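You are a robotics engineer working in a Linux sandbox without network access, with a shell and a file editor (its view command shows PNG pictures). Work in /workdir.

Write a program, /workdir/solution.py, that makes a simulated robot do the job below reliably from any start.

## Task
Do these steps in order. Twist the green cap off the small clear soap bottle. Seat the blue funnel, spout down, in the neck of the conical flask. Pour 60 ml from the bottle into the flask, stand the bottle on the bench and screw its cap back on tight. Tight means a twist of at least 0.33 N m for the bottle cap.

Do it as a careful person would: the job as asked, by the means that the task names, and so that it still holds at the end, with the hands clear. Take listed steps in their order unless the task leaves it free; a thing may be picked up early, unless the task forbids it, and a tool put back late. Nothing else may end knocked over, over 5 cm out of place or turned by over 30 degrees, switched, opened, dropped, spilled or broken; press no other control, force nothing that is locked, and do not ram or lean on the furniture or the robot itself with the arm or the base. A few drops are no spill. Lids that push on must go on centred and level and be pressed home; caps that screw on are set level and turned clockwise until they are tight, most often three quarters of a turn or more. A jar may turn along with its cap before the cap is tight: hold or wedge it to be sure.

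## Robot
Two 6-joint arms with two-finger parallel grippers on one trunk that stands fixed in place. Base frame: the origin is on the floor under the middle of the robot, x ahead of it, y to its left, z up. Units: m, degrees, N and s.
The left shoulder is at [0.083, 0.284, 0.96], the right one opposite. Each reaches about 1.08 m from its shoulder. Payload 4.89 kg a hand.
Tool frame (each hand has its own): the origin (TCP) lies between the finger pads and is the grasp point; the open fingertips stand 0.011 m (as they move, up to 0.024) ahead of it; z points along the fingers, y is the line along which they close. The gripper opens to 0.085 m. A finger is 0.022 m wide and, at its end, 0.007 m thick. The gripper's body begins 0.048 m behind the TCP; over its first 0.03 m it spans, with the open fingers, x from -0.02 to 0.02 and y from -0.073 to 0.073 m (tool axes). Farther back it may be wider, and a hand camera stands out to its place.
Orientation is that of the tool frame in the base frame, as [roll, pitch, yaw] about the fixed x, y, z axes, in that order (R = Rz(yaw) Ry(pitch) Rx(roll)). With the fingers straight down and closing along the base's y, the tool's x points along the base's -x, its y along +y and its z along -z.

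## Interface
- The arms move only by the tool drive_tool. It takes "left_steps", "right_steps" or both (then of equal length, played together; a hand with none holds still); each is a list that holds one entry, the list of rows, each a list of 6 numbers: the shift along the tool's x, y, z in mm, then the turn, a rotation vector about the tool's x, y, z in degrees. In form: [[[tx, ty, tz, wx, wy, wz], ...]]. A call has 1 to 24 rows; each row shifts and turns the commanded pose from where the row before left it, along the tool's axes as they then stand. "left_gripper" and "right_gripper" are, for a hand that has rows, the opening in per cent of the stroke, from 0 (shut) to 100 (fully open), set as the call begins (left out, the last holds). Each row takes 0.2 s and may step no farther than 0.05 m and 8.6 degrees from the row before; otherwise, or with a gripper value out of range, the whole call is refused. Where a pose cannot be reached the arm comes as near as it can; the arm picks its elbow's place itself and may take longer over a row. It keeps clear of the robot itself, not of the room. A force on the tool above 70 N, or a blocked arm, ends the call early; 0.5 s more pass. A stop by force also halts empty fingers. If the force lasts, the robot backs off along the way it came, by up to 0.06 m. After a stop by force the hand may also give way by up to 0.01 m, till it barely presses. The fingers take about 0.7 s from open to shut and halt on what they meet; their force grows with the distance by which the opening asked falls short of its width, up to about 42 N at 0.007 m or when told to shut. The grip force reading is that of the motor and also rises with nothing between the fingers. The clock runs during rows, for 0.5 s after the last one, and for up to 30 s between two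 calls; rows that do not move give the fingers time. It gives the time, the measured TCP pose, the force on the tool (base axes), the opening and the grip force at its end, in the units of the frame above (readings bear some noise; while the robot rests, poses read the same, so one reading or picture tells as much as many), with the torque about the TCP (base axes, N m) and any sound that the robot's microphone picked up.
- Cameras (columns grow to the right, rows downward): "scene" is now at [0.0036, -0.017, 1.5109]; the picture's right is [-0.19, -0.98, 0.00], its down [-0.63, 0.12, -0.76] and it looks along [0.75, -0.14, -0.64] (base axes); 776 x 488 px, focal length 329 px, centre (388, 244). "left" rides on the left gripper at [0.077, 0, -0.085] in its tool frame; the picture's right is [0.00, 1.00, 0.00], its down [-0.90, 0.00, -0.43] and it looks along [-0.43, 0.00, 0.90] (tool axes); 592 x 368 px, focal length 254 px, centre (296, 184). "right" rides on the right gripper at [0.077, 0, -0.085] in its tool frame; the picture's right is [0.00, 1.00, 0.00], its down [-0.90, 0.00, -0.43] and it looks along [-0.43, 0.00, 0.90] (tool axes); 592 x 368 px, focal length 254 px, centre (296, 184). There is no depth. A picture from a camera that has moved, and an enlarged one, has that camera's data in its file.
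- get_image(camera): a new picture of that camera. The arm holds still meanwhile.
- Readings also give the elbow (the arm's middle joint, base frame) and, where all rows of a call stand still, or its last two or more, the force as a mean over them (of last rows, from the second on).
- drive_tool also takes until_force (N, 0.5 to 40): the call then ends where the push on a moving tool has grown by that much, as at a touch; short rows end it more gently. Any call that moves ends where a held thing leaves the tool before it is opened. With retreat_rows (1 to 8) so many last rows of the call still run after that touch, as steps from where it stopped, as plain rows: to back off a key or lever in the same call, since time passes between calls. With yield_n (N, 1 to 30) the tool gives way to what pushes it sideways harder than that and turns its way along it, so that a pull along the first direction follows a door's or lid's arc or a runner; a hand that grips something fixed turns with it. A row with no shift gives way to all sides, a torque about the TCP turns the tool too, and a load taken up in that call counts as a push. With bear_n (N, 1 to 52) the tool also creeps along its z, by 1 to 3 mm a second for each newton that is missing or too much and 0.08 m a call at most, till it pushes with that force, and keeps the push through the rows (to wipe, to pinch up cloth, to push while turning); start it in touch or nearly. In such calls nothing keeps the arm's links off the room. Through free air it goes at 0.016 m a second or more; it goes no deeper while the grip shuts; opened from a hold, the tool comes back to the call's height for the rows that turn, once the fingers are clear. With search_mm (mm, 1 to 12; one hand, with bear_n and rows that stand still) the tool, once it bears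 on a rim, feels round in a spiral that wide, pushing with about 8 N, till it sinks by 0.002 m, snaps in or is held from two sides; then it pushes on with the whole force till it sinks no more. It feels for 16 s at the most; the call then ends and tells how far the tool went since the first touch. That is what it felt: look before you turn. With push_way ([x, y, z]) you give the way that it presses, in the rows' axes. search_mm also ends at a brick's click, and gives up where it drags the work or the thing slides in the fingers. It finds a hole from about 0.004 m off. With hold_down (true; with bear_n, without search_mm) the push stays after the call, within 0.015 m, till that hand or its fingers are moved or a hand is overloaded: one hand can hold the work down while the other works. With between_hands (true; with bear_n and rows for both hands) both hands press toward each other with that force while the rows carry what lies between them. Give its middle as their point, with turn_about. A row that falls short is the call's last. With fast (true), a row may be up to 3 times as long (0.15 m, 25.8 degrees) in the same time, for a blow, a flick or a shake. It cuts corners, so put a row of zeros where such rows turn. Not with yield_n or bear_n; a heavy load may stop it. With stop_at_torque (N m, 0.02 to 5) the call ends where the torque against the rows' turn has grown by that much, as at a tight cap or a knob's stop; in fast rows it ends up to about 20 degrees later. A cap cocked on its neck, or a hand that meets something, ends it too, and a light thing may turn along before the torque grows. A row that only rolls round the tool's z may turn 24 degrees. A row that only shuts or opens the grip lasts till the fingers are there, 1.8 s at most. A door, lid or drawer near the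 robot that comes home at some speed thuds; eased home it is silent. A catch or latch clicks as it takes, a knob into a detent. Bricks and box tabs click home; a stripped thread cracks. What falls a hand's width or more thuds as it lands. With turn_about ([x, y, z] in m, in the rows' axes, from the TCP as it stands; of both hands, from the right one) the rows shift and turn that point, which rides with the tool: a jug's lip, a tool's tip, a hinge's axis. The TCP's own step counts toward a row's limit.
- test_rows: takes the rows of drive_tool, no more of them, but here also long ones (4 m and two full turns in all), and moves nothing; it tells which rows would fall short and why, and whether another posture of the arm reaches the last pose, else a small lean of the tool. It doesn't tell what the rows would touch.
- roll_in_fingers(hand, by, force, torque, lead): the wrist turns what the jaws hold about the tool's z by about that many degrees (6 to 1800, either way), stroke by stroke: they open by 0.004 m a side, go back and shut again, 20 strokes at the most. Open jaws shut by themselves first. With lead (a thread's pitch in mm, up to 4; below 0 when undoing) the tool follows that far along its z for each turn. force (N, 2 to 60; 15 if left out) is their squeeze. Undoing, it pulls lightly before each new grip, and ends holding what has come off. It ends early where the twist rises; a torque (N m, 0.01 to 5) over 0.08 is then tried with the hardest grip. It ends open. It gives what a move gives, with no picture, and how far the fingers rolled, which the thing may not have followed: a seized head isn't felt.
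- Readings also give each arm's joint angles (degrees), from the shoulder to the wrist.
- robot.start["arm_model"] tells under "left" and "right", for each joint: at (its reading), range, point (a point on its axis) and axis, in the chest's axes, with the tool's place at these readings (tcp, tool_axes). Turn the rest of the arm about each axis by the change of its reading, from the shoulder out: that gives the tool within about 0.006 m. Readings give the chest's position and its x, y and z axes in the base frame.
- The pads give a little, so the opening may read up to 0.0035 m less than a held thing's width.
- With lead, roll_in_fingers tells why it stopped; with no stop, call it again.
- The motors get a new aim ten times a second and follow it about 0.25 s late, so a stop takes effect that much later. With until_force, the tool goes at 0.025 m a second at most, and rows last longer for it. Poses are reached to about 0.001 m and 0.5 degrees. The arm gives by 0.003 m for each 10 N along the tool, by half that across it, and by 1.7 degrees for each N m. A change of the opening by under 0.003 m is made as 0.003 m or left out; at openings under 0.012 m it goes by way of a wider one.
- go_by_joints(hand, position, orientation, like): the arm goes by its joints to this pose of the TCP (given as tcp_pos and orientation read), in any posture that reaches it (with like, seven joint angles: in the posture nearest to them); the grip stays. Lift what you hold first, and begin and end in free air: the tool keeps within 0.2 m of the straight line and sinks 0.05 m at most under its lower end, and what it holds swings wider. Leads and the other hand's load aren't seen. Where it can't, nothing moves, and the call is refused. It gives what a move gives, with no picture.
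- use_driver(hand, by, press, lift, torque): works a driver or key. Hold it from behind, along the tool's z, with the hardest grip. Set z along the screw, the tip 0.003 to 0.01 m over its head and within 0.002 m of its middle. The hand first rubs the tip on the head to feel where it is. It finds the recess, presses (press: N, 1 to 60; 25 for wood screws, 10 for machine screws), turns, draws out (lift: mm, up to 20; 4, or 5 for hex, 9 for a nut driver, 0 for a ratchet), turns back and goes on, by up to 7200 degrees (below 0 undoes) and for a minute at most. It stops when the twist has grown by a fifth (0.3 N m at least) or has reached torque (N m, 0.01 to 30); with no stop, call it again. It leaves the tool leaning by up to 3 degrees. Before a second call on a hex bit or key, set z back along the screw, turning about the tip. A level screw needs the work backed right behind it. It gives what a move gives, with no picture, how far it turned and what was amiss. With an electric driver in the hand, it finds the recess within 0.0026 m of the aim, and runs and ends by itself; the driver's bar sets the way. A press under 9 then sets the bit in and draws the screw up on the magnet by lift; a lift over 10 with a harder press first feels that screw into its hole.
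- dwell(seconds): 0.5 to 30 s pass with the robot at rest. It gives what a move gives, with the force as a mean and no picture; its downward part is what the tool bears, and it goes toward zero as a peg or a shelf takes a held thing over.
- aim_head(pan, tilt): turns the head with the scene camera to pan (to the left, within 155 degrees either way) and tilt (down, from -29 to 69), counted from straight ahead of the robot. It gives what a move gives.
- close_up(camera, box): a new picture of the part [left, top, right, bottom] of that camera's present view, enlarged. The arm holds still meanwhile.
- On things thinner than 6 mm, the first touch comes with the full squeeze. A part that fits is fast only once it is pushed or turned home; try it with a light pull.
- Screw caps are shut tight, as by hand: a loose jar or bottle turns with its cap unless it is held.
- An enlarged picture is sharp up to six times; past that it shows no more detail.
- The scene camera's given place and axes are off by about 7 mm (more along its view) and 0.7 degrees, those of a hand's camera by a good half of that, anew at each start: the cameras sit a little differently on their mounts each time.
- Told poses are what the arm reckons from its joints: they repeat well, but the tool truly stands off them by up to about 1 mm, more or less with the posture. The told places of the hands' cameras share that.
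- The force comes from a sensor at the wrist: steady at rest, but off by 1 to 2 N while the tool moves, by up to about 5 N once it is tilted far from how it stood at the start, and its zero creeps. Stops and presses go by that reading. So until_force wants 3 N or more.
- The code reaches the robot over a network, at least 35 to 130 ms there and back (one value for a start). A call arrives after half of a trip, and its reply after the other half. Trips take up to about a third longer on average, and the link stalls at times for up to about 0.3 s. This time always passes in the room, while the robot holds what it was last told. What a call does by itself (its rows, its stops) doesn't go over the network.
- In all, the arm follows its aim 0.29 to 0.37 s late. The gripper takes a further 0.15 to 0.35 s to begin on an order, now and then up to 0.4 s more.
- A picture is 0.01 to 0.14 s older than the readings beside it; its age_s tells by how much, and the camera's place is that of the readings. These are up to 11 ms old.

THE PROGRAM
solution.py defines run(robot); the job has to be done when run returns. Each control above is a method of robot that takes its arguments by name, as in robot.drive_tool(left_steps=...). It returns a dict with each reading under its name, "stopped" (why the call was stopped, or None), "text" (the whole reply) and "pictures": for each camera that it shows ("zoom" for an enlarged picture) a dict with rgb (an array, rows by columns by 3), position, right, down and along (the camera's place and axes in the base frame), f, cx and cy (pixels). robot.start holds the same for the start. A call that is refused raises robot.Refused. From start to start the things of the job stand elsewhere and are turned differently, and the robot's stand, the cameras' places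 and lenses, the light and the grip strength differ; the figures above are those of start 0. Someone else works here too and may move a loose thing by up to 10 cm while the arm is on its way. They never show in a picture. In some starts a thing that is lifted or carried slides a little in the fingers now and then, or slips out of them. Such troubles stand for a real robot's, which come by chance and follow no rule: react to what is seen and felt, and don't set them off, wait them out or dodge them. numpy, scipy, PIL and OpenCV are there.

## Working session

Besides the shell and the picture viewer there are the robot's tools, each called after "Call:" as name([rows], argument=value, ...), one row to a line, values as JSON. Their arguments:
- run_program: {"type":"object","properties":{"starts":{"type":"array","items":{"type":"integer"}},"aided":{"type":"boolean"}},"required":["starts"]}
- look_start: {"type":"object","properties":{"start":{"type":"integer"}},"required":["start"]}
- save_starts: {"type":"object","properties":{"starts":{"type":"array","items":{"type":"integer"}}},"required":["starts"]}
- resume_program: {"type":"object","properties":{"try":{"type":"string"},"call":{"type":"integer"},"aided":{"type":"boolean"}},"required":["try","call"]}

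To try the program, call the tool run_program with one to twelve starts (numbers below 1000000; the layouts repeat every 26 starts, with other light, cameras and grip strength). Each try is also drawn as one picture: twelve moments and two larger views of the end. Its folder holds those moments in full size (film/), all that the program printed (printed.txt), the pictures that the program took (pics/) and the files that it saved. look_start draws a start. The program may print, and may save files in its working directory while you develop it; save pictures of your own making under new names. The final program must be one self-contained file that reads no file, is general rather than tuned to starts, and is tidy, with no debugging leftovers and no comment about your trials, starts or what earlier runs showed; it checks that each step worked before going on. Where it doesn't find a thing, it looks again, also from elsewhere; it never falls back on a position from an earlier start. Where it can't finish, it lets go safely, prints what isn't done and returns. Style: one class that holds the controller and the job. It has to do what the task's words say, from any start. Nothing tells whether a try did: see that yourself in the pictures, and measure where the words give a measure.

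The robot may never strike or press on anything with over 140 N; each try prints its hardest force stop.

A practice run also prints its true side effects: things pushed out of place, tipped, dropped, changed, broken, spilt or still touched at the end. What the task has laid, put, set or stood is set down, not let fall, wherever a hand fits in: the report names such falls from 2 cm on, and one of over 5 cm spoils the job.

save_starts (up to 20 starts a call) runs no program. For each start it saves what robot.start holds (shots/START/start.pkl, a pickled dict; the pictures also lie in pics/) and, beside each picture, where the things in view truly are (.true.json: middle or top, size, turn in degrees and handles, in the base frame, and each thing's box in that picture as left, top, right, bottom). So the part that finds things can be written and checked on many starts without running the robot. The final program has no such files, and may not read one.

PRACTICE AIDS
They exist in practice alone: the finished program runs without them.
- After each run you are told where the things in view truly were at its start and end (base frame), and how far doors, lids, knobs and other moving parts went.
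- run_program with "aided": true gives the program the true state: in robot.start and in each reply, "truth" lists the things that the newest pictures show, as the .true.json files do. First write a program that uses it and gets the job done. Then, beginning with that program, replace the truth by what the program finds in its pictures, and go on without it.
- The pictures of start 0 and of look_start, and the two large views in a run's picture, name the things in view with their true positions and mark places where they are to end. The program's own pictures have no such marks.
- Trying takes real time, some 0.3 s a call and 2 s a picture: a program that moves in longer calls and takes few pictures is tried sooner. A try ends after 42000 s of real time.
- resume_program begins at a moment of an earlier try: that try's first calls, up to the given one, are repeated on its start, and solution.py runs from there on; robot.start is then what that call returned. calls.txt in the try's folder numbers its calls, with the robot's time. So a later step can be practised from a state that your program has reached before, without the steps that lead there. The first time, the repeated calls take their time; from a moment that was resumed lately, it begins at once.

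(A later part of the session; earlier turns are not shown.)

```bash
        return flat / norm(flat, axis=1)[:, None]

    def scan(self, view, marks, shifts, blur=1.0):
        """How well edge marks fit the picture when they are moved by each of the shifts."""
        points, normals, tints = marks
        normals = self.flat_normals(view, normals) * (blur + 0.3)
        images = np.stack([cv2.GaussianBlur(tint, (0, 0), blur * 0.7) for tint in view.tints]) if blur > 1 else view.tints
        pixels = self.project(view, points + shifts[:, None])
        inner, outer = (np.clip((pixels + sign * normals).astype(int), 0, view.size - 1) for sign in (-1, 1))
        rise = images[tints, inner[..., 1], inner[..., 0]] - images[tints, outer[..., 1], outer[..., 0]]
        return np.clip(rise, -1, 1).mean(1)

    def edges(self, view, marks, reach):
        """For each mark: how far out (m) the picture's edge lies, how clear it is, and the size of a pixel."""
        points, normals, tints = marks
        pixel = ((points - view.eye) @ view.axes[:, 2]).clip(0.01) / view.f
        span = np.clip(reach / np.median(pixel), 2, 60)
        steps = np.arange(-np.ceil(span) - 1.5, np.ceil(span) + 2, 0.5)
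        start = self.project(view, points)
        spots = start[:, None] + self.flat_normals(view, normals)[:, None] * steps[:, None] - 0.5
        values = np.zeros(spots.shape[:2])
        for tint in set(tints):
            chosen = tints == tint
            values[chosen] = map_coordinates(view.tints[tint], spots[chosen].T[::-1], order=1, mode='nearest').T
        rise, steps = values[:, :-6] - values[:, 6:], steps[3:-3]
        peak = (np.sign(rise) * np.sqrt(abs(rise)) * np.exp(-0.4 * (steps / span) ** 2)).argmax(1).clip(1, len(steps) - 2)
        rows = np.arange(len(peak))
        for _ in range(2):
            peak = (peak + np.stack([rise[rows, peak + k] for k in (-1, 0, 1)]).argmax(0) - 1).clip(1, len(steps) - 2)
        before, at, after = (rise[rows, peak + k] for k in (-1, 0, 1))
        offset = steps[peak] + 0.5 * np.clip((before - after) / (2 * np.minimum(before - 2 * at + after, -1e-6)), -1, 1)
        inside = np.all((start > 3) & (start < view.size - 3), axis=1)
        slant = norm(normals @ view.axes[:, :2], axis=1) / norm(normals, axis=1)
        return offset * pixel * slant, np.clip(at, 0, 1) * inside, pixel

    def align(self, views, marks_from, pivot, axes, spread, reach, start=np.zeros(3)):
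        """Moves a rigid model until its edge marks lie on the pictures' edges.

        `spread` is how far it may be expected to shift (m) along `axes` and to turn (degrees) about them.
        Returns the shift, the rotation about the pivot, and for each view the share of marks that fit."""
        scale = np.r_[spread[:3], np.radians(spread[3:])]
        state = np.r_[axes.T @ start, 0, 0, 0] / np.maximum(scale, 1e-9)
        for narrowing in (1, 0.7, 0.4, 0.25, 0.15, 0.1, 0.1):
            shift = axes @ (state * scale)[:3]
            rotation = Rotation.from_rotvec(axes @ (state * scale)[3:]).as_matrix()
            slopes, misses, trusts, tolerances, shares = [], [], [], [], []
            for view in views:
                points, normals, tints = marks_from(rotation.T @ (view.eye - pivot - shift) + pivot)
                arms = (points - pivot) @ rotation.T
                normals = normals @ rotation.T / norm(normals, axis=1)[:, None]
                miss, clear, pixel = self.edges(view, (pivot + shift + arms, normals, tints), reach * narrowing)
                shares.append(np.mean((abs(miss) < np.maximum(1.3 * pixel, 0.0006 * len(views))) * np.clip(2 * clear, 0, 1)))
                slopes.append(np.c_[normals @ axes, np.cross(arms, normals) @ axes] * scale)
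                misses.append(miss)
                trusts.append(clear / (pixel + 0.0005 * pixel * view.f) ** 2)
                tolerances.append(np.maximum(0.7 * pixel, 0.35 * reach * narrowing))
            slope, miss, trust, tolerance = map(np.concatenate, (slopes, misses, trusts, tolerances))
            change = np.zeros(6)
            for _ in range(5):
                weight = trust / (1 + ((miss - slope @ change) / tolerance) ** 2) ** 2
                change = np.linalg.solve(slope.T @ (slope * weight[:, None]) + np.eye(6), slope.T @ (weight * miss) - state)
            state = state + change
        return axes @ (state * scale)[:3], Rotation.from_rotvec(axes @ (state * scale)[3:]).as_matrix(), shares

    def remount(self, view, marks_from, shifts, spread, reach, blur):
        """Corrects a camera's mounting so that things whose places are known appear where they are."""
        start = shifts[self.scan(view, marks_from(view.eye), shifts, blur).argmax()]
        shift, rotation, (share,) = self.align([view], marks_from, view.eye, view.axes, spread, reach, start)
        if share > 0.45:
            old_shift, old_twist = self.mount[view.name]
            self.mount[view.name] = (old_shift - old_twist @ view.axes.T @ rotation.T @ shift,
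                                     old_twist @ view.axes.T @ rotation.T @ view.axes)
        return share > 0.45

    def calibrate_hand(self, hand):
        """Measures a hand camera's mounting from the open fingers in its picture."""
        view = self.picture(hand, [136, 168, 456, 367])
        p, R = self.pose(hand)
        R = view.axes @ self.mount[hand][1].T @ EYE_AXES.T
        lines = np.vstack([FINGER_EDGES, FINGER_EDGES * [1, -1, 1]]) @ R.T
        first, last, darker = (np.repeat(lines[:, i], 8, axis=0) for i in range(3))
        points = p + first + np.tile(np.linspace(0, 1, 8), len(lines))[:, None] * (last - first)

        def marks_from(eye):
            normals = np.cross(points - eye, last - first)
            return points, -np.sign((normals * darker).sum(1))[:, None] * normals, np.full(len(points), DARK)

        shifts = np.mgrid[-13:14, -11:12, -15:16].reshape(3, -1).T / 1000 @ R.T
        return self.remount(view, marks_from, shifts, [0.004] * 3 + [0.25] * 3, 0.001, 3)

    def standing(self, name, spot):
        """Origin and axis of a thing that stands in its present way at a spot of the bench."""
        if name == 'funnel' and self.seated:
            return np.r_[spot[:2], BENCH + FUNNEL_SEAT], -UP
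        return np.r_[spot[:2], BENCH + CAP_SEAT * (name == 'cap' and self.capped)], UP

    def search(self, view, name, around, span):
        """The likeliest spots for a standing thing within `span` of a spot, best first."""
        found = []
        step = 0.003
        block = np.mgrid[-10:10, -10:10, 0:1].reshape(3, -1).T * step
        for dx in np.arange(-span[0], span[0] + 0.03, 20 * step):
            for dy in np.arange(-span[1], span[1] + 0.03, 20 * step):
                origin, axis = self.standing(name, around[:2] + [dx, dy])
                centre = self.project(view, origin)
                if np.all((centre > -20) & (centre < view.size + 20)):
                    blur = max(1, 0.002 * view.f / norm(origin - view.eye))
                    scores = self.scan(view, self.outline(name, origin, axis, view.eye), block, blur)
                    found.append((scores.max(), origin + block[scores.argmax()]))
        spots = []
        for score, spot in sorted(found, key=lambda item: -item[0]):
            if score > 0.2 and all(norm(spot - earlier) > 0.02 for earlier in spots):
                spots.append(spot)
        return spots[:4]

    def confirm(self, camera, name, spot, doubt=0.006):
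        """Looks closely at a spot; gives the exact origin of the thing if it stands there."""
        origin, axis = self.standing(name, spot)
        radius, height = np.max(SHAPES[name], axis=0)
        centre = origin + axis * height / 2
        view = None if self.hidden(camera, centre) else self.close_up(camera, centre, np.hypot(radius, height / 2) + doubt)
        if view is None:
            return None
        count = int(doubt / 0.0015)
        shifts = np.mgrid[-count:count + 1, -count:count + 1, 0:1].reshape(3, -1).T * 0.0015
        blur = max(1, 0.001 * view.f / norm(centre - view.eye))
        start = shifts[self.scan(view, self.outline(name, origin, axis, view.eye), shifts, blur).argmax()]
        shift, _, (share,) = self.align([view], lambda eye: self.outline(name, origin, axis, eye), origin, np.eye(3),
                                        [0.02, 0.02, 0, 0, 0, 0], 0.003, start)
        self.note('confirm', camera, name, (origin + shift).round(4), round(share, 2))
        return origin + shift if share > 0.5 else None

    def note(self, *what):
        pass

    def overview(self):
        return self.close_up('scene', np.array([0.92, 0.02, BENCH + 0.03]), 0.36)

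    def by_distance(self, point):
        return sorted(self.mount, key=lambda camera: norm(self.camera(camera).eye - point))

    def find(self, name, cameras=None):
        """Finds a standing thing from where the cameras are now: at its last place, else anywhere."""
        known = name in self.things or (name == 'cap' and 'bottle' in self.things)
        around = self.where(name)[0] if known else np.array([0.9, 0, BENCH])
        cameras = cameras or self.by_distance(around)
        for camera in cameras if known else ():
            origin = self.confirm(camera, name, around, 0.009)
            if origin is not None:
                self.put(name, *self.standing(name, origin))
                return True
        for camera in cameras:
            view = self.overview() if camera == 'scene' else self.picture(camera)
            for spot in self.search(view, name, around, (0.15, 0.15) if known else (0.3, 0.48)):
                origin = self.confirm(camera, name, spot)
                if origin is not None and self.vacant(name, origin):
                    self.put(name, *self.standing(name, origin))
                    return True
        return False

    def vacant(self, name, origin):
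        """Whether no other known thing stands at this place."""
        own = 'bottle' if name == 'cap' and self.capped else name
        return all(norm(self.where(other)[0][:2] - origin[:2]) > 0.04 for other in self.things if other != own)

    def map_bench(self, view):
        """Finds the bench's front edge and the near corner of the blue machine in the head camera's picture."""
        x, y = np.arange(0.45, 1.25, 0.003), np.arange(-0.35, 0.7, 0.003)

        def from_above(tint, height):
            pixels = self.project(view, np.stack(np.broadcast_arrays(x[:, None], y, height), -1)) - 0.5
            return cv2.remap(view.tints[tint], *pixels.astype(np.float32).transpose(2, 0, 1), cv2.INTER_LINEAR,
                             borderMode=cv2.BORDER_REPLICATE)

        darkness = np.median(from_above(DARK, BENCH)[:, y < 0.25], axis=1)
        darker = darkness > np.median(darkness[(x > 0.8) & (x < 1.1)]) + 4
        self.edge = x[darker & (x < 0.85)].max(initial=0.5) + 0.01
        blueness = from_above(BLUE, BENCH + 0.012)
        blue = (blueness > np.median(blueness[x > self.edge]) + 1.6) & (x[:, None] > self.edge + 0.03)
        count, labels, stats, _ = cv2.connectedComponentsWithStats(
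            cv2.morphologyEx(blue.astype(np.uint8), cv2.MORPH_OPEN, np.ones((5, 5))))
        for label in range(1, count):
            if stats[label, cv2.CC_STAT_AREA] * 0.003 ** 2 > 0.025:
                rows, columns = np.nonzero(labels == label)
                self.machine = np.array([np.percentile(x[rows], 0.5), np.percentile(y[columns], 0.3)])

    def survey(self):
        """Calibrates the cameras and finds the things, the bench's edge and the machine."""
        self.call('aim_head', pan=0, tilt=38)
        for hand in SIDE:
            self.go(hand, *self.lookout(hand, 1), step=0.04, swing=7, opening=100)
        self.call('dwell', seconds=0.5)
        for hand in SIDE:
            if not self.calibrate_hand(hand):
                raise RuntimeError('no calibration')
        self.picture('scene')
        exact = {}
        for name in ('funnel', 'cap', 'flask'):
            if not self.find(name, ['scene']):
                raise RuntimeError(f'the {name} was not found')
            for camera in self.by_distance(self.where(name)[0])[:2]:
                origin = self.confirm(camera, name, self.where(name)[0], 0.036)
                if origin is not None:
                    exact[name] = origin
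                    self.put(name, origin, UP)
                    break
        view = self.overview()

        def marks_from(eye):
            return [np.concatenate(part) for part in zip(*(self.outline(n, o, UP, eye) for n, o in exact.items()))]

        shifts = np.mgrid[-26:27, -26:27].reshape(2, -1).T * 0.0015 @ view.axes[:, :2].T
        ok = self.remount(view, marks_from, shifts, [0.004, 0.004, 0.008, 0.45, 0.45, 0.45], 0.008, 2)
        self.note('scene calibrated', ok, list(exact))
        self.map_bench(self.picture('scene'))


def run(robot):
    SoapJob(robot).run()
E
cat > dev.py <<'E'
import sys, time, pickle, os, glob, traceback
sys.path.insert(0, '/workdir')
import numpy as np
np.set_printoptions(suppress=True, precision=4, linewidth=200)
import job
from job import *
class Dev(job.SoapJob):
    def __init__(s, robot, state=None):
        super().__init__(robot)
        s.n = 0; s.log = open('log.txt', 'w', buffering=1); s.truth = {}; s.meta = []
        if state:
            d = pickle.load(open(state, 'rb')); s.__dict__.update(d)
    def note(s, *w):
        print(s.n, '   #', *w, file=s.log)
    def call(s, control, **a):
        r = super().call(control, **a); s.n += 1
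        if r.get('truth'):
            for t in r['truth']: s.truth[t['name']] = t
        hs = [h for h in SIDE if h+'_steps' in a or a.get('hand') == h]
        o = {k: (len(v[0]) if k.endswith('steps') else v) for k, v in a.items() if k not in ('like', 'position', 'orientation')}
        line = f"{s.n} {control} {o}"
        for h in hs: line += f" t={r['clock']} p={r[h+'_tcp_pos']} F={r[h+'_force']} T={r[h+'_wrist_torque']} w={r[h+'_width']}/{r[h+'_finger_force']} q={r[h+'_joint angles'][3:]}"
        if 'pictures' in r and r['pictures']:
            fs = sorted(glob.glob('pics/*.png')); line += ' -> '+(os.path.basename(fs[-1]) if fs else '')
            if r.get('truth'): line += ' TRUTH '+'; '.join(f"{t['name'].split()[-1]} {t.get('centre')} y{t.get('yaw')} t{t.get('tilt')}" for t in r['truth'] if t['name'] in ('soap bottle', 'funnel', 'conical flask', 'bottle cap'))
        else:
            ex = [l for l in r['text'].split('\n') if not l.startswith(('clock', 'left_', 'right_', 'chest', 'head pan', 'left joints', 'right joints'))]
            if ex: line += ' >> '+str(ex)
        print(line, file=s.log)
        return r
    def picture(s, name, box=None):
        v = super().picture(name, box)
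        fs = sorted(glob.glob('pics/*.png'))
        m = dict(n=s.n, file=os.path.basename(fs[-1]) if fs else '', view={k: x for k, x in vars(v).items() if k not in ('rgb', 'tints')}, truth=dict(s.truth), state=s.state(), read={k: x for k, x in s.read.items() if k not in ('pictures', 'text', 'arm_model')}, caller=[f.name for f in traceback.extract_stack()[-5:-1]])
        with open('meta.pkl', 'ab') as f: pickle.dump(m, f)
        return v
    def state(s):
        return pickle.loads(pickle.dumps({k: v for k, v in vars(s).items() if k not in ('robot', 'read', 'log', 'meta', 'head', 'lens', 'model')}))
    def save(s, tag):
        d = s.state(); d['head'] = s.head; d['model'] = s.model
        if hasattr(s, 'lens'): d['lens'] = s.lens
        pickle.dump(d, open(f'state_{tag}.pkl', 'wb')); s.note('STATE', tag, 'at call', s.n)
    def true_xy(s, name):
        t = s.truth[{'cap': 'soap bottle' if s.capped else 'bottle cap', 'bottle': 'soap bottle', 'flask': 'conical flask', 'funnel': 'funnel'}[name]]
        o = np.array(t['centre'][:2])
        if name == 'funnel': o -= 0.01*s.level(t['yaw'])[:2]
        return o
E
python3 - <<'E'
import re
s=open('/workdir/job.py').read()
s=s.replace("""        self.head = robot.start['pictures']['scene']
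""","""        self.lens = dict(robot.start.get('pictures') or {})
""").replace("told = picture or (self.head if name == 'scene' else self.robot.start['pictures'][name])","told = picture or self.lens[name]").replace("""            if name == 'scene':
                self.head = picture
""","""            self.lens[name] = picture
""").replace("self.model = robot.start['arm_model']","self.model = robot.start.get('arm_model')")
open('/workdir/job.py','w').write(s)
s=open('/workdir/dev.py').read()
s=s.replace("d['head'] = s.head; ","")
open('/workdir/dev.py','w').write(s)
E
cat > solution.py <<'E'
import sys; sys.path.insert(0, '/workdir')
from dev import *
def run(robot):
    d = Dev(robot)
    t = time.process_time()
    d.survey()
    out = []
    for n in ['funnel', 'cap', 'flask']:
        o = d.confirm('scene', n, d.where(n)[0], 0.009)
        out.append(f"{n} {((d.where(n)[0][:2]-d.true_xy(n))*1000).round(1)} scene {None if o is None else ((o[:2]-d.true_xy(n))*1000).round(1)}")
    d.note('RESULT', *out, 'edge', round(d.edge, 3), d.machine, 'cpu', round(time.process_time()-t, 1))
E
```

```text
(no output)
```

Call:
run_program(starts=[0,8,15,20,21,23], aided=true)

```text
start 0: the program ran to its end; ended at 15 s after 21 calls; force stops 0; side effects: none; picture: runs/008_start0/film.png
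truly, at the start (base frame, m): soap bottle middle [0.81, 0.132, 0.869], turned -144.0 degrees; funnel middle [0.818, -0.089, 0.862], turned 64.0 degrees; conical flask middle [1.003, 0.271, 0.867], turned 77.0 degrees
truly, at the end (base frame, m): soap bottle middle [0.81, 0.132, 0.869], turned -144.0 degrees; funnel middle [0.818, -0.089, 0.862], turned 64.0 degrees; conical flask middle [1.003, 0.271, 0.867], turned 77.0 degrees; bottle cap middle [0.81, 0.132, 0.932], turned -144.0 degrees

start 8: the program ran to its end; ended at 15 s after 21 calls; force stops 0; side effects: none; picture: runs/008_start8/film.png
truly, at the start (base frame, m): soap bottle middle [0.849, 0.12, 0.869], turned -1.0 degrees; funnel middle [0.736, -0.238, 0.862], turned 39.0 degrees; conical flask middle [0.981, 0.158, 0.867], turned 1.0 degrees
truly, at the end (base frame, m): soap bottle middle [0.849, 0.12, 0.869], turned -1.0 degrees; funnel middle [0.736, -0.238, 0.862], turned 39.0 degrees; conical flask middle [0.981, 0.158, 0.867], turned 1.0 degrees; heat press tester power switch middle [0.895, 0.51, 0.97], turned to -7.0 degrees (shut -7.0, open 7.0)
truly, parts that move: heat press tester power switch turns from -7 (shut) to 7 (open) degrees: -7 at the start, -7 to -7 on the way, -7 at the end

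start 15: the program ran to its end; ended at 16 s after 21 calls; force stops 0; side effects: none; picture: runs/008_start15/film.png
truly, at the start (base frame, m): soap bottle middle [1.039, 0.285, 0.869], turned -120.0 degrees; funnel middle [0.976, -0.145, 0.862], turned 2.0 degrees; conical flask middle [0.886, 0.252, 0.867], turned 127.0 degrees
truly, at the end (base frame, m): soap bottle middle [1.039, 0.285, 0.869], turned -120.0 degrees; funnel middle [0.976, -0.145, 0.862], turned 2.0 degrees; conical flask middle [0.886, 0.252, 0.867], turned 127.0 degrees

start 20: the program ran to its end; ended at 14 s after 21 calls; force stops 0; side effects: none; picture: runs/008_start20/film.png
truly, at the start (base frame, m): soap bottle middle [0.898, 0.269, 0.869], turned 99.0 degrees; funnel middle [0.963, -0.358, 0.862], turned -119.0 degrees; conical flask middle [0.953, 0.142, 0.867], turned 96.0 degrees; heat press tester power switch middle [0.895, 0.51, 0.97], turned to -7.0 degrees (shut -7.0, open 7.0); bottle cap middle [0.898, 0.269, 0.932], turned 99.0 degrees
truly, at the end (base frame, m): soap bottle middle [0.898, 0.269, 0.869], turned 99.0 degrees; funnel middle [0.963, -0.358, 0.862], turned -119.0 degrees; conical flask middle [0.953, 0.142, 0.867], turned 96.0 degrees; heat press tester power switch middle [0.895, 0.51, 0.97], turned to -7.0 degrees (shut -7.0, open 7.0); bottle cap middle [0.898, 0.269, 0.932], turned 99.0 degrees
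truly, parts that move: heat press tester power switch turns from -7 (shut) to 7 (open) degrees: -7 at the start, -7 to -7 on the way, -7 at the end

start 21: the program ran to its end; ended at 15 s after 21 calls; force stops 0; side effects: none; picture: runs/008_start21/film.png
truly, at the start (base frame, m): soap bottle middle [0.743, 0.141, 0.869], turned -70.0 degrees; funnel middle [0.887, -0.101, 0.862], turned -75.0 degrees; conical flask middle [0.754, -0.14, 0.867], turned 175.0 degrees; bottle cap middle [0.743, 0.141, 0.932], turned -70.0 degrees
truly, at the end (base frame, m): soap bottle middle [0.743, 0.141, 0.869], turned -70.0 degrees; funnel middle [0.887, -0.101, 0.862], turned -75.0 degrees; conical flask middle [0.754, -0.14, 0.867], turned 175.0 degrees; bottle cap middle [0.743, 0.141, 0.932], turned -70.0 degrees

start 23: the program ran to its end; ended at 14 s after 21 calls; force stops 0; side effects: none; picture: runs/008_start23/film.png
truly, at the start (base frame, m): soap bottle middle [0.718, 0.389, 0.869], turned 140.0 degrees; funnel middle [0.701, -0.316, 0.862], turned -138.0 degrees; conical flask middle [0.709, 0.031, 0.867], turned -108.0 degrees; bottle cap middle [0.718, 0.389, 0.932], turned 140.0 degrees
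truly, at the end (base frame, m): soap bottle middle [0.718, 0.389, 0.869], turned 140.0 degrees; funnel middle [0.701, -0.316, 0.862], turned -138.0 degrees; conical flask middle [0.709, 0.031, 0.867], turned -108.0 degrees; bottle cap middle [0.718, 0.389, 0.932], turned 140.0 degrees; heat press tester power switch middle [0.845, 0.51, 0.97], turned to -7.0 degrees (shut -7.0, open 7.0)
truly, parts that move: heat press tester power switch turns from -7 (shut) to 7 (open) degrees: -7 at the start, -7 to -7 on the way, -7 at the end
```

```bash
cd /workdir; ls; grep -h RESULT runs/008_*/log.txt; wc -l job.py dev.py solution.py
```

```text
__pycache__
dev.py
fing.py
fing2.py
job.py
joint.py
lib.py
mont.py
pics
runs
shots
solution.py
start0
summ.py
tmp
top.py
viz.py
21    # RESULT funnel [-1.  -0.7] scene [-0.6 -2.7] cap [ 2.  -4.6] scene [ 2.3 -4.4] flask [ 4.7 -5.3] scene [ 5.8 -4.9] edge 0.736 [0.921 0.424] cpu 5.5
21    # RESULT funnel [3.1 0. ] scene [ 1.6 -0.6] cap [-1.  -0.9] scene [-2.2 -0.3] flask [-1.3 -0.6] scene [-0.8 -0.9] edge 0.685 [0.852 0.427] cpu 6.0
21    # RESULT funnel [-1.9  0.4] scene [ 1.8 -1.4] cap [ 0.8 -3.6] scene [ 0.4 -4.5] flask [ 0.9 -4.9] scene [-5.  -4.7] edge 0.634 [0.81  0.373] cpu 5.9
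21    # RESULT funnel [-2.8 -0.9] scene [-2.5 -0.7] cap [1.3 0.4] scene [0.4 0.1] flask [-2.2 -1.5] scene [-0.4 -2.1] edge 0.67 [0.858 0.331] cpu 5.5
21    # RESULT funnel [-2.4  0.5] scene [-0.3 -0.7] cap [ 1.4 -0.5] scene [ 1.  -0.8] flask [ 4.2 -2.9] scene [ 0.6 -1.9] edge 0.574 [0.759 0.379] cpu 6.0
21    # RESULT funnel [2.1 1.3] scene [2.1 0.9] cap [2.4 1.8] scene [2.5 1.8] flask [3.4 2.2] scene [4.7 2.5] edge 0.637 [0.807 0.382] cpu 5.8
  684 job.py
   47 dev.py
   11 solution.py
  742 total
```

```bash
cd /workdir; sed -n 1,420p job.py
```

```text
"""Uncap the soap bottle, seat the funnel in the flask, pour 60 ml through it and cap the bottle again."""
from types import SimpleNamespace

import cv2
import numpy as np
from numpy.linalg import norm
from scipy.ndimage import map_coordinates
from scipy.spatial.transform import Rotation

AHEAD, LEFT, UP = np.eye(3)
BENCH = 0.8
SIDE = {'left': -1, 'right': 1}
OTHER = {'left': 'right', 'right': 'left'}

# The things are bodies of revolution: (radius, height) along their own axes, in m.
SHAPES = {
    'bottle': [(0, 0), (0.0305, 0), (0.0305, 0.096), (0.015, 0.121), (0.015, 0.138), (0, 0.138)],
    'cap': [(0, 0), (0.01835, 0), (0.01835, 0.017), (0, 0.017)],
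    'funnel': [(0, 0), (0.0571, 0), (0.0571, 0.006), (0.0082, 0.0708), (0.0052, 0.125), (0, 0.125)],
    'flask': [(0, 0), (0.033, 0), (0.0417, 0.0075), (0.0188, 0.1003), (0.0188, 0.135), (0, 0.135)],
}
CAP_SEAT = 0.1228
FUNNEL_SEAT = 0.1955
CONE = 37.0
DARK, GREEN, BLUE = range(3)
TINT = {'bottle': DARK, 'flask': DARK, 'cap': GREEN, 'funnel': BLUE}

# A hand camera's nominal place and axes in the tool frame, and the edges of an open finger (mm)
# by which its real mounting is measured: from, to, and the way to the darker side.
EYE = np.array([0.077, 0, -0.085])
EYE_AXES = np.array([[0, -0.90276, -0.43017], [1, 0, 0], [0, -0.43017, 0.90276]])
FINGER_EDGES = np.array([
    [(11, 45.2, 8.36), (11, 48.4, 8.36), (0, 0, -1)],
    [(6, 42.68, 11.6), (-5, 42.68, 11.6), (0, 0, -1)],
    [(-10.82, 42.68, 1.4), (-10.82, 42.66, -25.6), (1, 0, 0)],
    [(11, 44.24, 4.4), (11, 44.22, -26.6), (0, -1, 0)],
    [(11, 49.36, -5.6), (11, 49.35, -25.6), (0, 1, 0)],
    [(11, 46.2, -29), (11, 48.6, -29), (0, 0, -1)]]) / 1000

# Balls (x, y, z, radius) that wrap the gripper's body, its camera and the last wrist link.
HAND_BALLS = np.array([
    (0, 0.05, -0.062, 0.025), (0, -0.05, -0.062, 0.025), (0, 0, -0.066, 0.024), (0, 0, -0.095, 0.041),
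    (0, 0, -0.13, 0.041), (0, 0, -0.165, 0.042), (0, 0, -0.2, 0.044), (0, 0, -0.242, 0.047),
    (0, 0, -0.265, 0.044), (0.084, 0, -0.102, 0.026), (0.053, 0, -0.102, 0.015)])


class SoapJob:
    """Controller for the two arms and the job that they do."""

    def __init__(self, robot):
        self.robot = robot
        self.read = robot.start
        self.model = robot.start.get('arm_model')
        self.lens = dict(robot.start.get('pictures') or {})
        self.mount = {camera: (np.zeros(3), np.eye(3)) for camera in ('scene', 'left', 'right')}
        self.things = {}
        self.held = {'left': None, 'right': None}
        self.capped = True
        self.seated = False
        self.edge = 0.5
        self.machine = None
        self.tab = None

    # ------------------------------------------------------------------ geometry

    @staticmethod
    def unit(v):
        return np.asarray(v, float) / norm(v)

    def turn(self, axis, degrees):
        return Rotation.from_rotvec(self.unit(axis) * np.radians(degrees)).as_matrix()

    def angle(self, a, b):
        return np.degrees(np.arctan2(norm(np.cross(a, b)), a @ b))

    def frame(self, axis, toward):
        """Axes whose z is `axis` and whose x leans to `toward`."""
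        z = self.unit(axis)
        y = self.unit(np.cross(z, toward))
        return np.column_stack([np.cross(y, z), y, z])

    def aim(self, azimuth, pitch, roll=0):
        """Tool axes with the fingers pitched down; at roll 0 the camera hangs below them."""
        return self.turn(UP, azimuth) @ self.turn(LEFT, 90 + pitch) @ self.turn(UP, roll)

    def level(self, azimuth):
        return self.turn(UP, azimuth) @ AHEAD

    def where(self, name):
        """Origin and axis of a thing, in the base frame."""
        if name == 'cap' and self.capped:
            origin, axis = self.where('bottle')
            return origin + CAP_SEAT * axis, axis
        for hand, load in self.held.items():
            if load and load.name == name:
                p, R = self.pose(hand)
                return p + R @ load.origin, R @ load.axis
        return self.things[name]

    def put(self, name, origin, axis):
        """Notes where a thing has been seen."""
        if name == 'cap' and self.capped:
            name, origin = 'bottle', origin - CAP_SEAT * axis
        for hand, load in self.held.items():
            if load and load.name == name:
                p, R = self.pose(hand)
                load.origin, load.axis = R.T @ (origin - p), R.T @ axis
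                return
        self.things[name] = (origin, axis)

    def middle(self, name):
        origin, axis = self.where(name)
        return origin + axis * SHAPES[name][-1][1] / 2

    # ------------------------------------------------------------------ the arms' reach and room

    def pose(self, hand):
        angles = self.read[hand + '_orientation']
        return np.array(self.read[hand + '_tcp_pos']), Rotation.from_euler('xyz', angles, degrees=True).as_matrix()

    def flip(self, hand):
        """1 in the wrist's usual posture; -1 in the one that keeps it over level fingers."""
        return 1 if self.read[hand + '_joint angles'][5] > 0 else -1

    def base(self, hand):
        return np.array(self.read['chest position']) + self.model[hand]['point'][0]

    def bearing(self, hand, p):
        way = p - self.base(hand)
        return np.degrees(np.arctan2(way[1], way[0]))

    def posture(self, hand, p, R, flip):
        """Joint angles and link directions for a tool pose; `fits` tells if the arm can take it."""
        side, z = SIDE[hand], R[:, 2]
        wrist = p - 0.242 * z - self.base(hand)
        heading = np.arctan2(wrist[1], wrist[0]) - side * np.arcsin(min(1, 0.134 / norm(wrist[:2])))
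        out = np.array([np.cos(heading), np.sin(heading), 0])
        across = np.array([-out[1], out[0], 0])
        link = -flip * self.unit(np.cross(across, z))
        far, high = (wrist - 0.1 * link) @ out, wrist[2] - 0.1 * link[2]
        elbow = np.arccos(np.clip((far ** 2 + high ** 2 - 0.425 ** 2 - 0.392 ** 2) / (2 * 0.425 * 0.392), -1, 1))
        lean = np.arctan2(far, high) - np.arctan2(0.392 * np.sin(elbow), 0.425 + 0.392 * np.cos(elbow))
        joints = np.degrees([side * heading, lean, 0, elbow, lean + elbow - np.arctan2(link @ out, link[2]) + np.pi / 2,
                             flip * np.arccos(np.clip(side * across @ z, -1, 1)),
                             side * np.arctan2(link @ R[:, 1], -link @ R[:, 0])])
        joints[4] = (joints[4] + 76) % 360 - 76
        low, top = np.array(self.model[hand]['range']).T
        spare = np.array([3, 3, 0, 6, 3, 3, 2])
        fits = np.all((joints >= low + spare) & (joints <= top - spare)) and abs(joints[5]) > 12
        return SimpleNamespace(joints=joints, fits=fits, link=link, inward=side * across,
                               elbow=self.base(hand) + 0.425 * (np.sin(lean) * out + np.cos(lean) * UP))

    def hand_balls(self, hand, width=None):
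        """Balls round the gripper, in its tool frame."""
        half = (self.read[hand + '_width'] if width is None else width) / 2
        ahead = 0.013 * (1 - (half / 0.0426) ** 3)
        fingers = [(0, s * (half + y), z + ahead, r) for s in (1, -1)
                   for y, z, r in ((0.004, 0, 0.012), (0.008, -0.018, 0.014), (0.016, -0.038, 0.018))]
        return np.vstack([fingers, HAND_BALLS])

    def load_balls(self, hand):
        """Small balls on the skin of what a hand holds, in its tool frame."""
        load = self.held[hand]
        if not load:
            return np.zeros((0, 4))
        radius, height = np.array(SHAPES[load.name][1:-1]).T
        heights = np.linspace(0, height[-1], 7)
        x, y, z = self.frame(load.axis, LEFT + 0.3 * AHEAD).T
        ring = np.array([np.cos(a) * x + np.sin(a) * y for a in np.arange(10) * np.pi / 5])
        skin = load.origin + heights[:, None, None] * z + np.interp(heights, height, radius)[:, None, None] * ring
        return np.c_[skin.reshape(-1, 3), np.full(70, 0.004)]

    def arm_balls(self, hand, p, R, arm, width=None):
        """Balls round the whole arm in the base frame."""
        tool = self.hand_balls(hand, width)
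        knee = p - 0.242 * R[:, 2] - 0.1 * arm.link
        balls = [(*(knee + 0.05 * arm.link), 0.042), (*(knee - 0.02 * arm.link), 0.046)]
        balls += [(*(knee - k * arm.inward), 0.044) for k in (0.05, 0.1, 0.145)]
        balls += [(*(arm.elbow + t * (knee - 0.127 * arm.inward - arm.elbow)), 0.046) for t in np.arange(0.15, 1, 0.14)]
        balls += [(*(arm.elbow + k * arm.inward), 0.07) for k in (0.03, 0.14)]
        balls += [(*(arm.elbow + t * (self.base(hand) - arm.elbow) + 0.138 * arm.inward), 0.06) for t in (0.2, 0.4, 0.6)]
        return np.vstack([np.c_[p + tool[:, :3] @ R.T, tool[:, 3]], balls])

    def standing_balls(self, hand):
        p, R = self.pose(hand)
        return self.arm_balls(hand, p, R, self.posture(hand, p, R, self.flip(hand)))

    def gap(self, name, points):
        """Distance of points from a thing; below zero inside it."""
        origin, axis = self.where(name)
        shape = np.array(SHAPES[name], float)
        height = (points - origin) @ axis
        flat = np.c_[norm(points - origin - height[:, None] * axis, axis=1), height]
        start, run = shape[:-1], np.diff(shape, axis=0)
        t = np.clip(((flat[:, None] - start) * run).sum(2) / (run ** 2).sum(1), 0, 1)
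        distance = norm(flat[:, None] - start - t[..., None] * run, axis=2).min(1)
        inside = flat[:, 0] < np.interp(height, shape[1:-1, 1], shape[1:-1, 0], 0, 0)
        return np.where(inside, -distance, distance)

    def room(self, hand, poses, flip=None, skip=(), width=None):
        """Least clearance of an arm and its load over these poses; -1 if one is out of reach."""
        arms, loads = [], []
        load = self.load_balls(hand)
        for p, R in poses:
            arm = self.posture(hand, p, R, flip or self.flip(hand))
            if not arm.fits:
                return -1
            arms.append(self.arm_balls(hand, p, R, arm, width))
            loads.append(np.c_[p + load[:, :3] @ R.T, load[:, 3]])
        arms = np.vstack(arms)
        balls = np.vstack([arms, *loads])
        centres, radii = balls[:, :3], balls[:, 3]
        over_bench = np.hypot(np.maximum(self.edge - arms[:, 0], 0), np.maximum(arms[:, 2] - BENCH, 0)) - arms[:, 3]
        gaps = [over_bench + 0.015]
        if self.machine is not None:
            outside = np.c_[self.machine - centres[:, :2], centres[:, 2] - BENCH - 0.2]
            gaps.append(norm(np.maximum(outside, 0), axis=1) - radii)
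        in_hand = [item.name for item in (self.held[hand],) if item]
        gaps += [self.gap(name, centres) - radii for name in self.things if name not in (*skip, *in_hand)]
        if 'arm' not in skip:
            other = self.standing_balls(OTHER[hand])
            gaps.append(norm(centres[:, None] - other[:, :3], axis=2) - radii[:, None] - other[:, 3])
        return min(g.min() for g in gaps)

    def line(self, hand, start, end, flip=None, step=0.04, swing=7):
        """Poses along a straight way on which the last joint turns evenly, so that it never winds up."""
        (p0, R0), (p1, R1) = start, end
        flip = flip or self.flip(hand)
        roll0, roll1 = (self.posture(hand, p, R, flip).joints[6] for p, R in (start, end))
        normal = np.cross(R0[:, 2], R1[:, 2]) + 1e-9 * R0[:, 0]
        bend = self.angle(R0[:, 2], R1[:, 2])
        count = int(max(norm(p1 - p0) / step, bend / swing, abs(roll1 - roll0) / swing)) + 1
        while True:
            poses = [start]
            for t in np.arange(1, count) / count:
                p, R = p0 + t * (p1 - p0), self.turn(normal, t * bend) @ R0
                roll = roll0 + t * (roll1 - roll0) - self.posture(hand, p, R, flip).joints[6]
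                poses.append((p, R @ self.turn(UP, SIDE[hand] * roll)))
            poses.append(end)
            worst = min(np.trace(a[1].T @ b[1]) for a, b in zip(poses, poses[1:]))
            if np.degrees(np.arccos(np.clip((worst - 1) / 2, -1, 1))) < swing + 1 or count > 150:
                return poses[1:]
            count = int(count * 1.3) + 1

    def chain(self, hand, stops, flip=None, **pace):
        return [pose for a, b in zip(stops, stops[1:]) for pose in self.line(hand, a, b, flip, **pace)]

    def cruise(self, hand, p, R, flip=None, extra=0):
        """The pose over `p` from which on the hand and its load pass above the things, drawn in if need be."""
        flip = flip or self.flip(hand)
        load = self.load_balls(hand)
        balls = self.arm_balls(hand, p, R, self.posture(hand, p, R, flip))[:22]
        balls = np.vstack([balls, np.c_[p + load[:, :3] @ R.T, load[:, 3]]])
        rise = BENCH + 0.17 + extra - (balls[:, 2] - balls[:, 3]).min()
        high = p + UP * max(rise, 0)
        for _ in range(12):
            if rise <= 0 or self.posture(hand, high, R, flip).joints[3] > 16:
                break
            high = high - 0.01 * self.level(self.bearing(hand, p))
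        return high, R

    # ------------------------------------------------------------------ moving

    def call(self, control, **arguments):
        try:
            reply = getattr(self.robot, control)(**arguments)
        except self.robot.Refused as refusal:
            raise RuntimeError(f'{control} was refused: {refusal}')
        if 'left_tcp_pos' in reply:
            self.read = reply
        return reply

    def follow(self, hand, poses, opening=None, **options):
        """Drives a hand through poses. Returns True if a touch or a twist that was asked for ended it."""
        p, R = self.pose(hand)
        for first in range(0, len(poses), 24):
            rows = []
            for p1, R1 in poses[first:first + 24]:
                rows.append([*map(float, R.T @ (p1 - p) * 1000),
                             *map(float, Rotation.from_matrix(R.T @ R1).as_rotvec(degrees=True))])
                p, R = p1, R1
            if opening is not None:
                options[hand + '_gripper'] = opening
            stopped = self.call('drive_tool', **{hand + '_steps': [rows]}, **options)['stopped']
            self.check_loads()
            if stopped and ('until_force' in options or 'stop_at_torque' in options):
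                return True
            if stopped:
                raise RuntimeError(f'the {hand} arm stopped: {stopped}')
        reached, turned = self.pose(hand)
        if norm(reached - p) > 0.015 or self.angle(turned[:, 2], R[:, 2]) > 5:
            raise RuntimeError(f'the {hand} arm fell short')
        return False

    def check_loads(self):
        for hand, load in self.held.items():
            if load and load.width > 0.005 and self.read[hand + '_width'] < load.width - 0.004:
                self.things[load.name] = self.where(load.name)
                self.held[hand] = None
                raise RuntimeError(f'the {load.name} slipped out of the {hand} hand')

    def go(self, hand, p, R=None, step=0.03, swing=6, **options):
        here = self.pose(hand)
        return self.follow(hand, self.line(hand, here, (p, here[1] if R is None else R), step=step, swing=swing), **options)

    def trim(self, hand, p, R):
        """Takes out what is left of the error after a move."""
        for _ in range(3):
            at, turned = self.pose(hand)
            if norm(at - p) < 0.0004 and Rotation.from_matrix(turned.T @ R).magnitude() < 0.005:
                break
            self.follow(hand, [(p, R)] * 2)

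    def creep(self, hand, p, R=None, force=6):
        """A slow move that is not meant to touch anything."""
        if self.go(hand, p, R, step=0.005, until_force=force):
            raise RuntimeError(f'the {hand} hand met something')

    def travel(self, hand, p, R, opening=None):
        """Goes up, across above the things, and down to a pose."""
        here, goal = self.pose(hand), (p, R)
        pace = dict(step=0.03, swing=6) if self.held[hand] else {}
        wanted = min(0.035, self.room(hand, [here]) - 0.003, self.room(hand, [goal]) - 0.003)
        best, most = None, -1
        for extra in (0, 0.06, 0.12, -0.04, 0.2):
            for inward in (0, 0.1):
                rise, descent = self.cruise(hand, *here, extra=extra), self.cruise(hand, *goal, extra=extra)
                stops = [here, rise, descent, goal]
                if inward:
                    stops[2:2] = [(q - inward * AHEAD, S) for q, S in (rise, descent)]
                path = self.chain(hand, stops, **pace)
                room = self.room(hand, path)
                if room > most:
                    best, most = path, room
                if most >= max(wanted, 0):
                    self.follow(hand, best, opening)
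                    return
        if most < min(0.005, wanted) or most == -1:
            raise RuntimeError(f'no free way for the {hand} arm')
        self.follow(hand, best, opening)

    def lookout(self, hand, flip):
        side = SIDE[hand]
        return np.array([0.55, -0.36 * side, 1.2]), self.aim(30 * side, 65) if flip > 0 else self.aim(20 * side, 15, 180)

    def park(self, hand, flip=None):
        """Takes a hand to its lookout beside the work, and there into the wrist posture asked for."""
        p, R = self.lookout(hand, self.flip(hand))
        at, turned = self.pose(hand)
        if norm(at - p) > 0.01 or np.trace(turned.T @ R) < 2.99:
            self.travel(hand, p, R)
        if flip and flip != self.flip(hand):
            p, R = self.lookout(hand, flip)
            self.call('go_by_joints', hand=hand, position=p.tolist(),
                      orientation=Rotation.from_matrix(R).as_euler('xyz', degrees=True).tolist(),
                      like=self.posture(hand, p, R, flip).joints.tolist())
            if flip != self.flip(hand):
                raise RuntimeError(f'the {hand} wrist did not turn over')

    def fingers(self, hand, opening):
        self.follow(hand, [self.pose(hand)] * 2, opening)
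        return self.read[hand + '_width']

    def take(self, hand, name, least, most):
        """Shuts the fingers on a thing and checks its width."""
        origin, axis = self.where(name)
        width = self.fingers(hand, 0)
        if not least <= width <= most:
            raise RuntimeError(f'the {hand} fingers shut to {width:.4f} m, not on the {name}')
        p, R = self.pose(hand)
        self.held[hand] = SimpleNamespace(name=name, origin=R.T @ (origin - p), axis=R.T @ axis, width=width)

    def let_go(self, hand, opening):
        load = self.held[hand]
        p, R = self.pose(hand)
        self.things[load.name] = (p + R @ load.origin, R @ load.axis)
        self.held[hand] = None
        self.fingers(hand, opening)

    # ------------------------------------------------------------------ seeing

    def camera(self, name, picture=None):
        """A camera's true place and axes, and its picture as darkness, greenness and blueness."""
        shift, twist = self.mount[name]
        told = picture or self.lens[name]
        axes = np.column_stack([told['right'], told['down'], told['along']])
        eye = np.array(told['position'])
        if name != 'scene':
            p, R = self.pose(name)
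            eye, axes = p + R @ EYE, axes if picture else R @ EYE_AXES
        view = SimpleNamespace(name=name, eye=eye + axes @ shift, axes=axes @ twist, f=told['f'], rgb=told['rgb'],
                               centre=np.array([told['cx'], told['cy']]), size=np.array(told['rgb'].shape[1::-1]))
        if picture:
            red, green, blue = np.log(cv2.GaussianBlur(told['rgb'].astype(np.float32), (0, 0), 0.8) + 12).transpose(2, 0, 1)
            view.tints = np.stack([-(red + green + blue) / 0.24, (green - (red + blue) / 2) / 0.12, (blue - red) / 0.25])
        return view

    @staticmethod
    def project(view, points):
        seen = (points - view.eye) @ view.axes
        return view.centre + view.f * seen[..., :2] / np.maximum(seen[..., 2:], 1e-3)

    def picture(self, name, box=None):
        if box is None:
            picture = self.call('get_image', camera=name)['pictures'][name]
            self.lens[name] = picture
        else:
            picture = self.call('close_up', camera=name, box=[int(v) for v in box])['pictures']['zoom']
        return self.camera(name, picture)

    def close_up(self, name, point, radius):
        """An enlarged picture of a ball of space, or None if that camera does not see it."""
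        view = self.camera(name)
        depth = (point - view.eye) @ view.axes[:, 2]
        centre = self.project(view, point)
        if depth < 0.03 or np.any(centre < 5) or np.any(centre > view.size - 5):
            return None
        stretch = norm(point - view.eye) / depth
        half = np.clip(view.f * radius * stretch / depth, view.size[1] / 12, view.size[1] / 2) * view.size / view.size[1]
        corner = np.clip(centre - half, 0, view.size - 2 * half)
```

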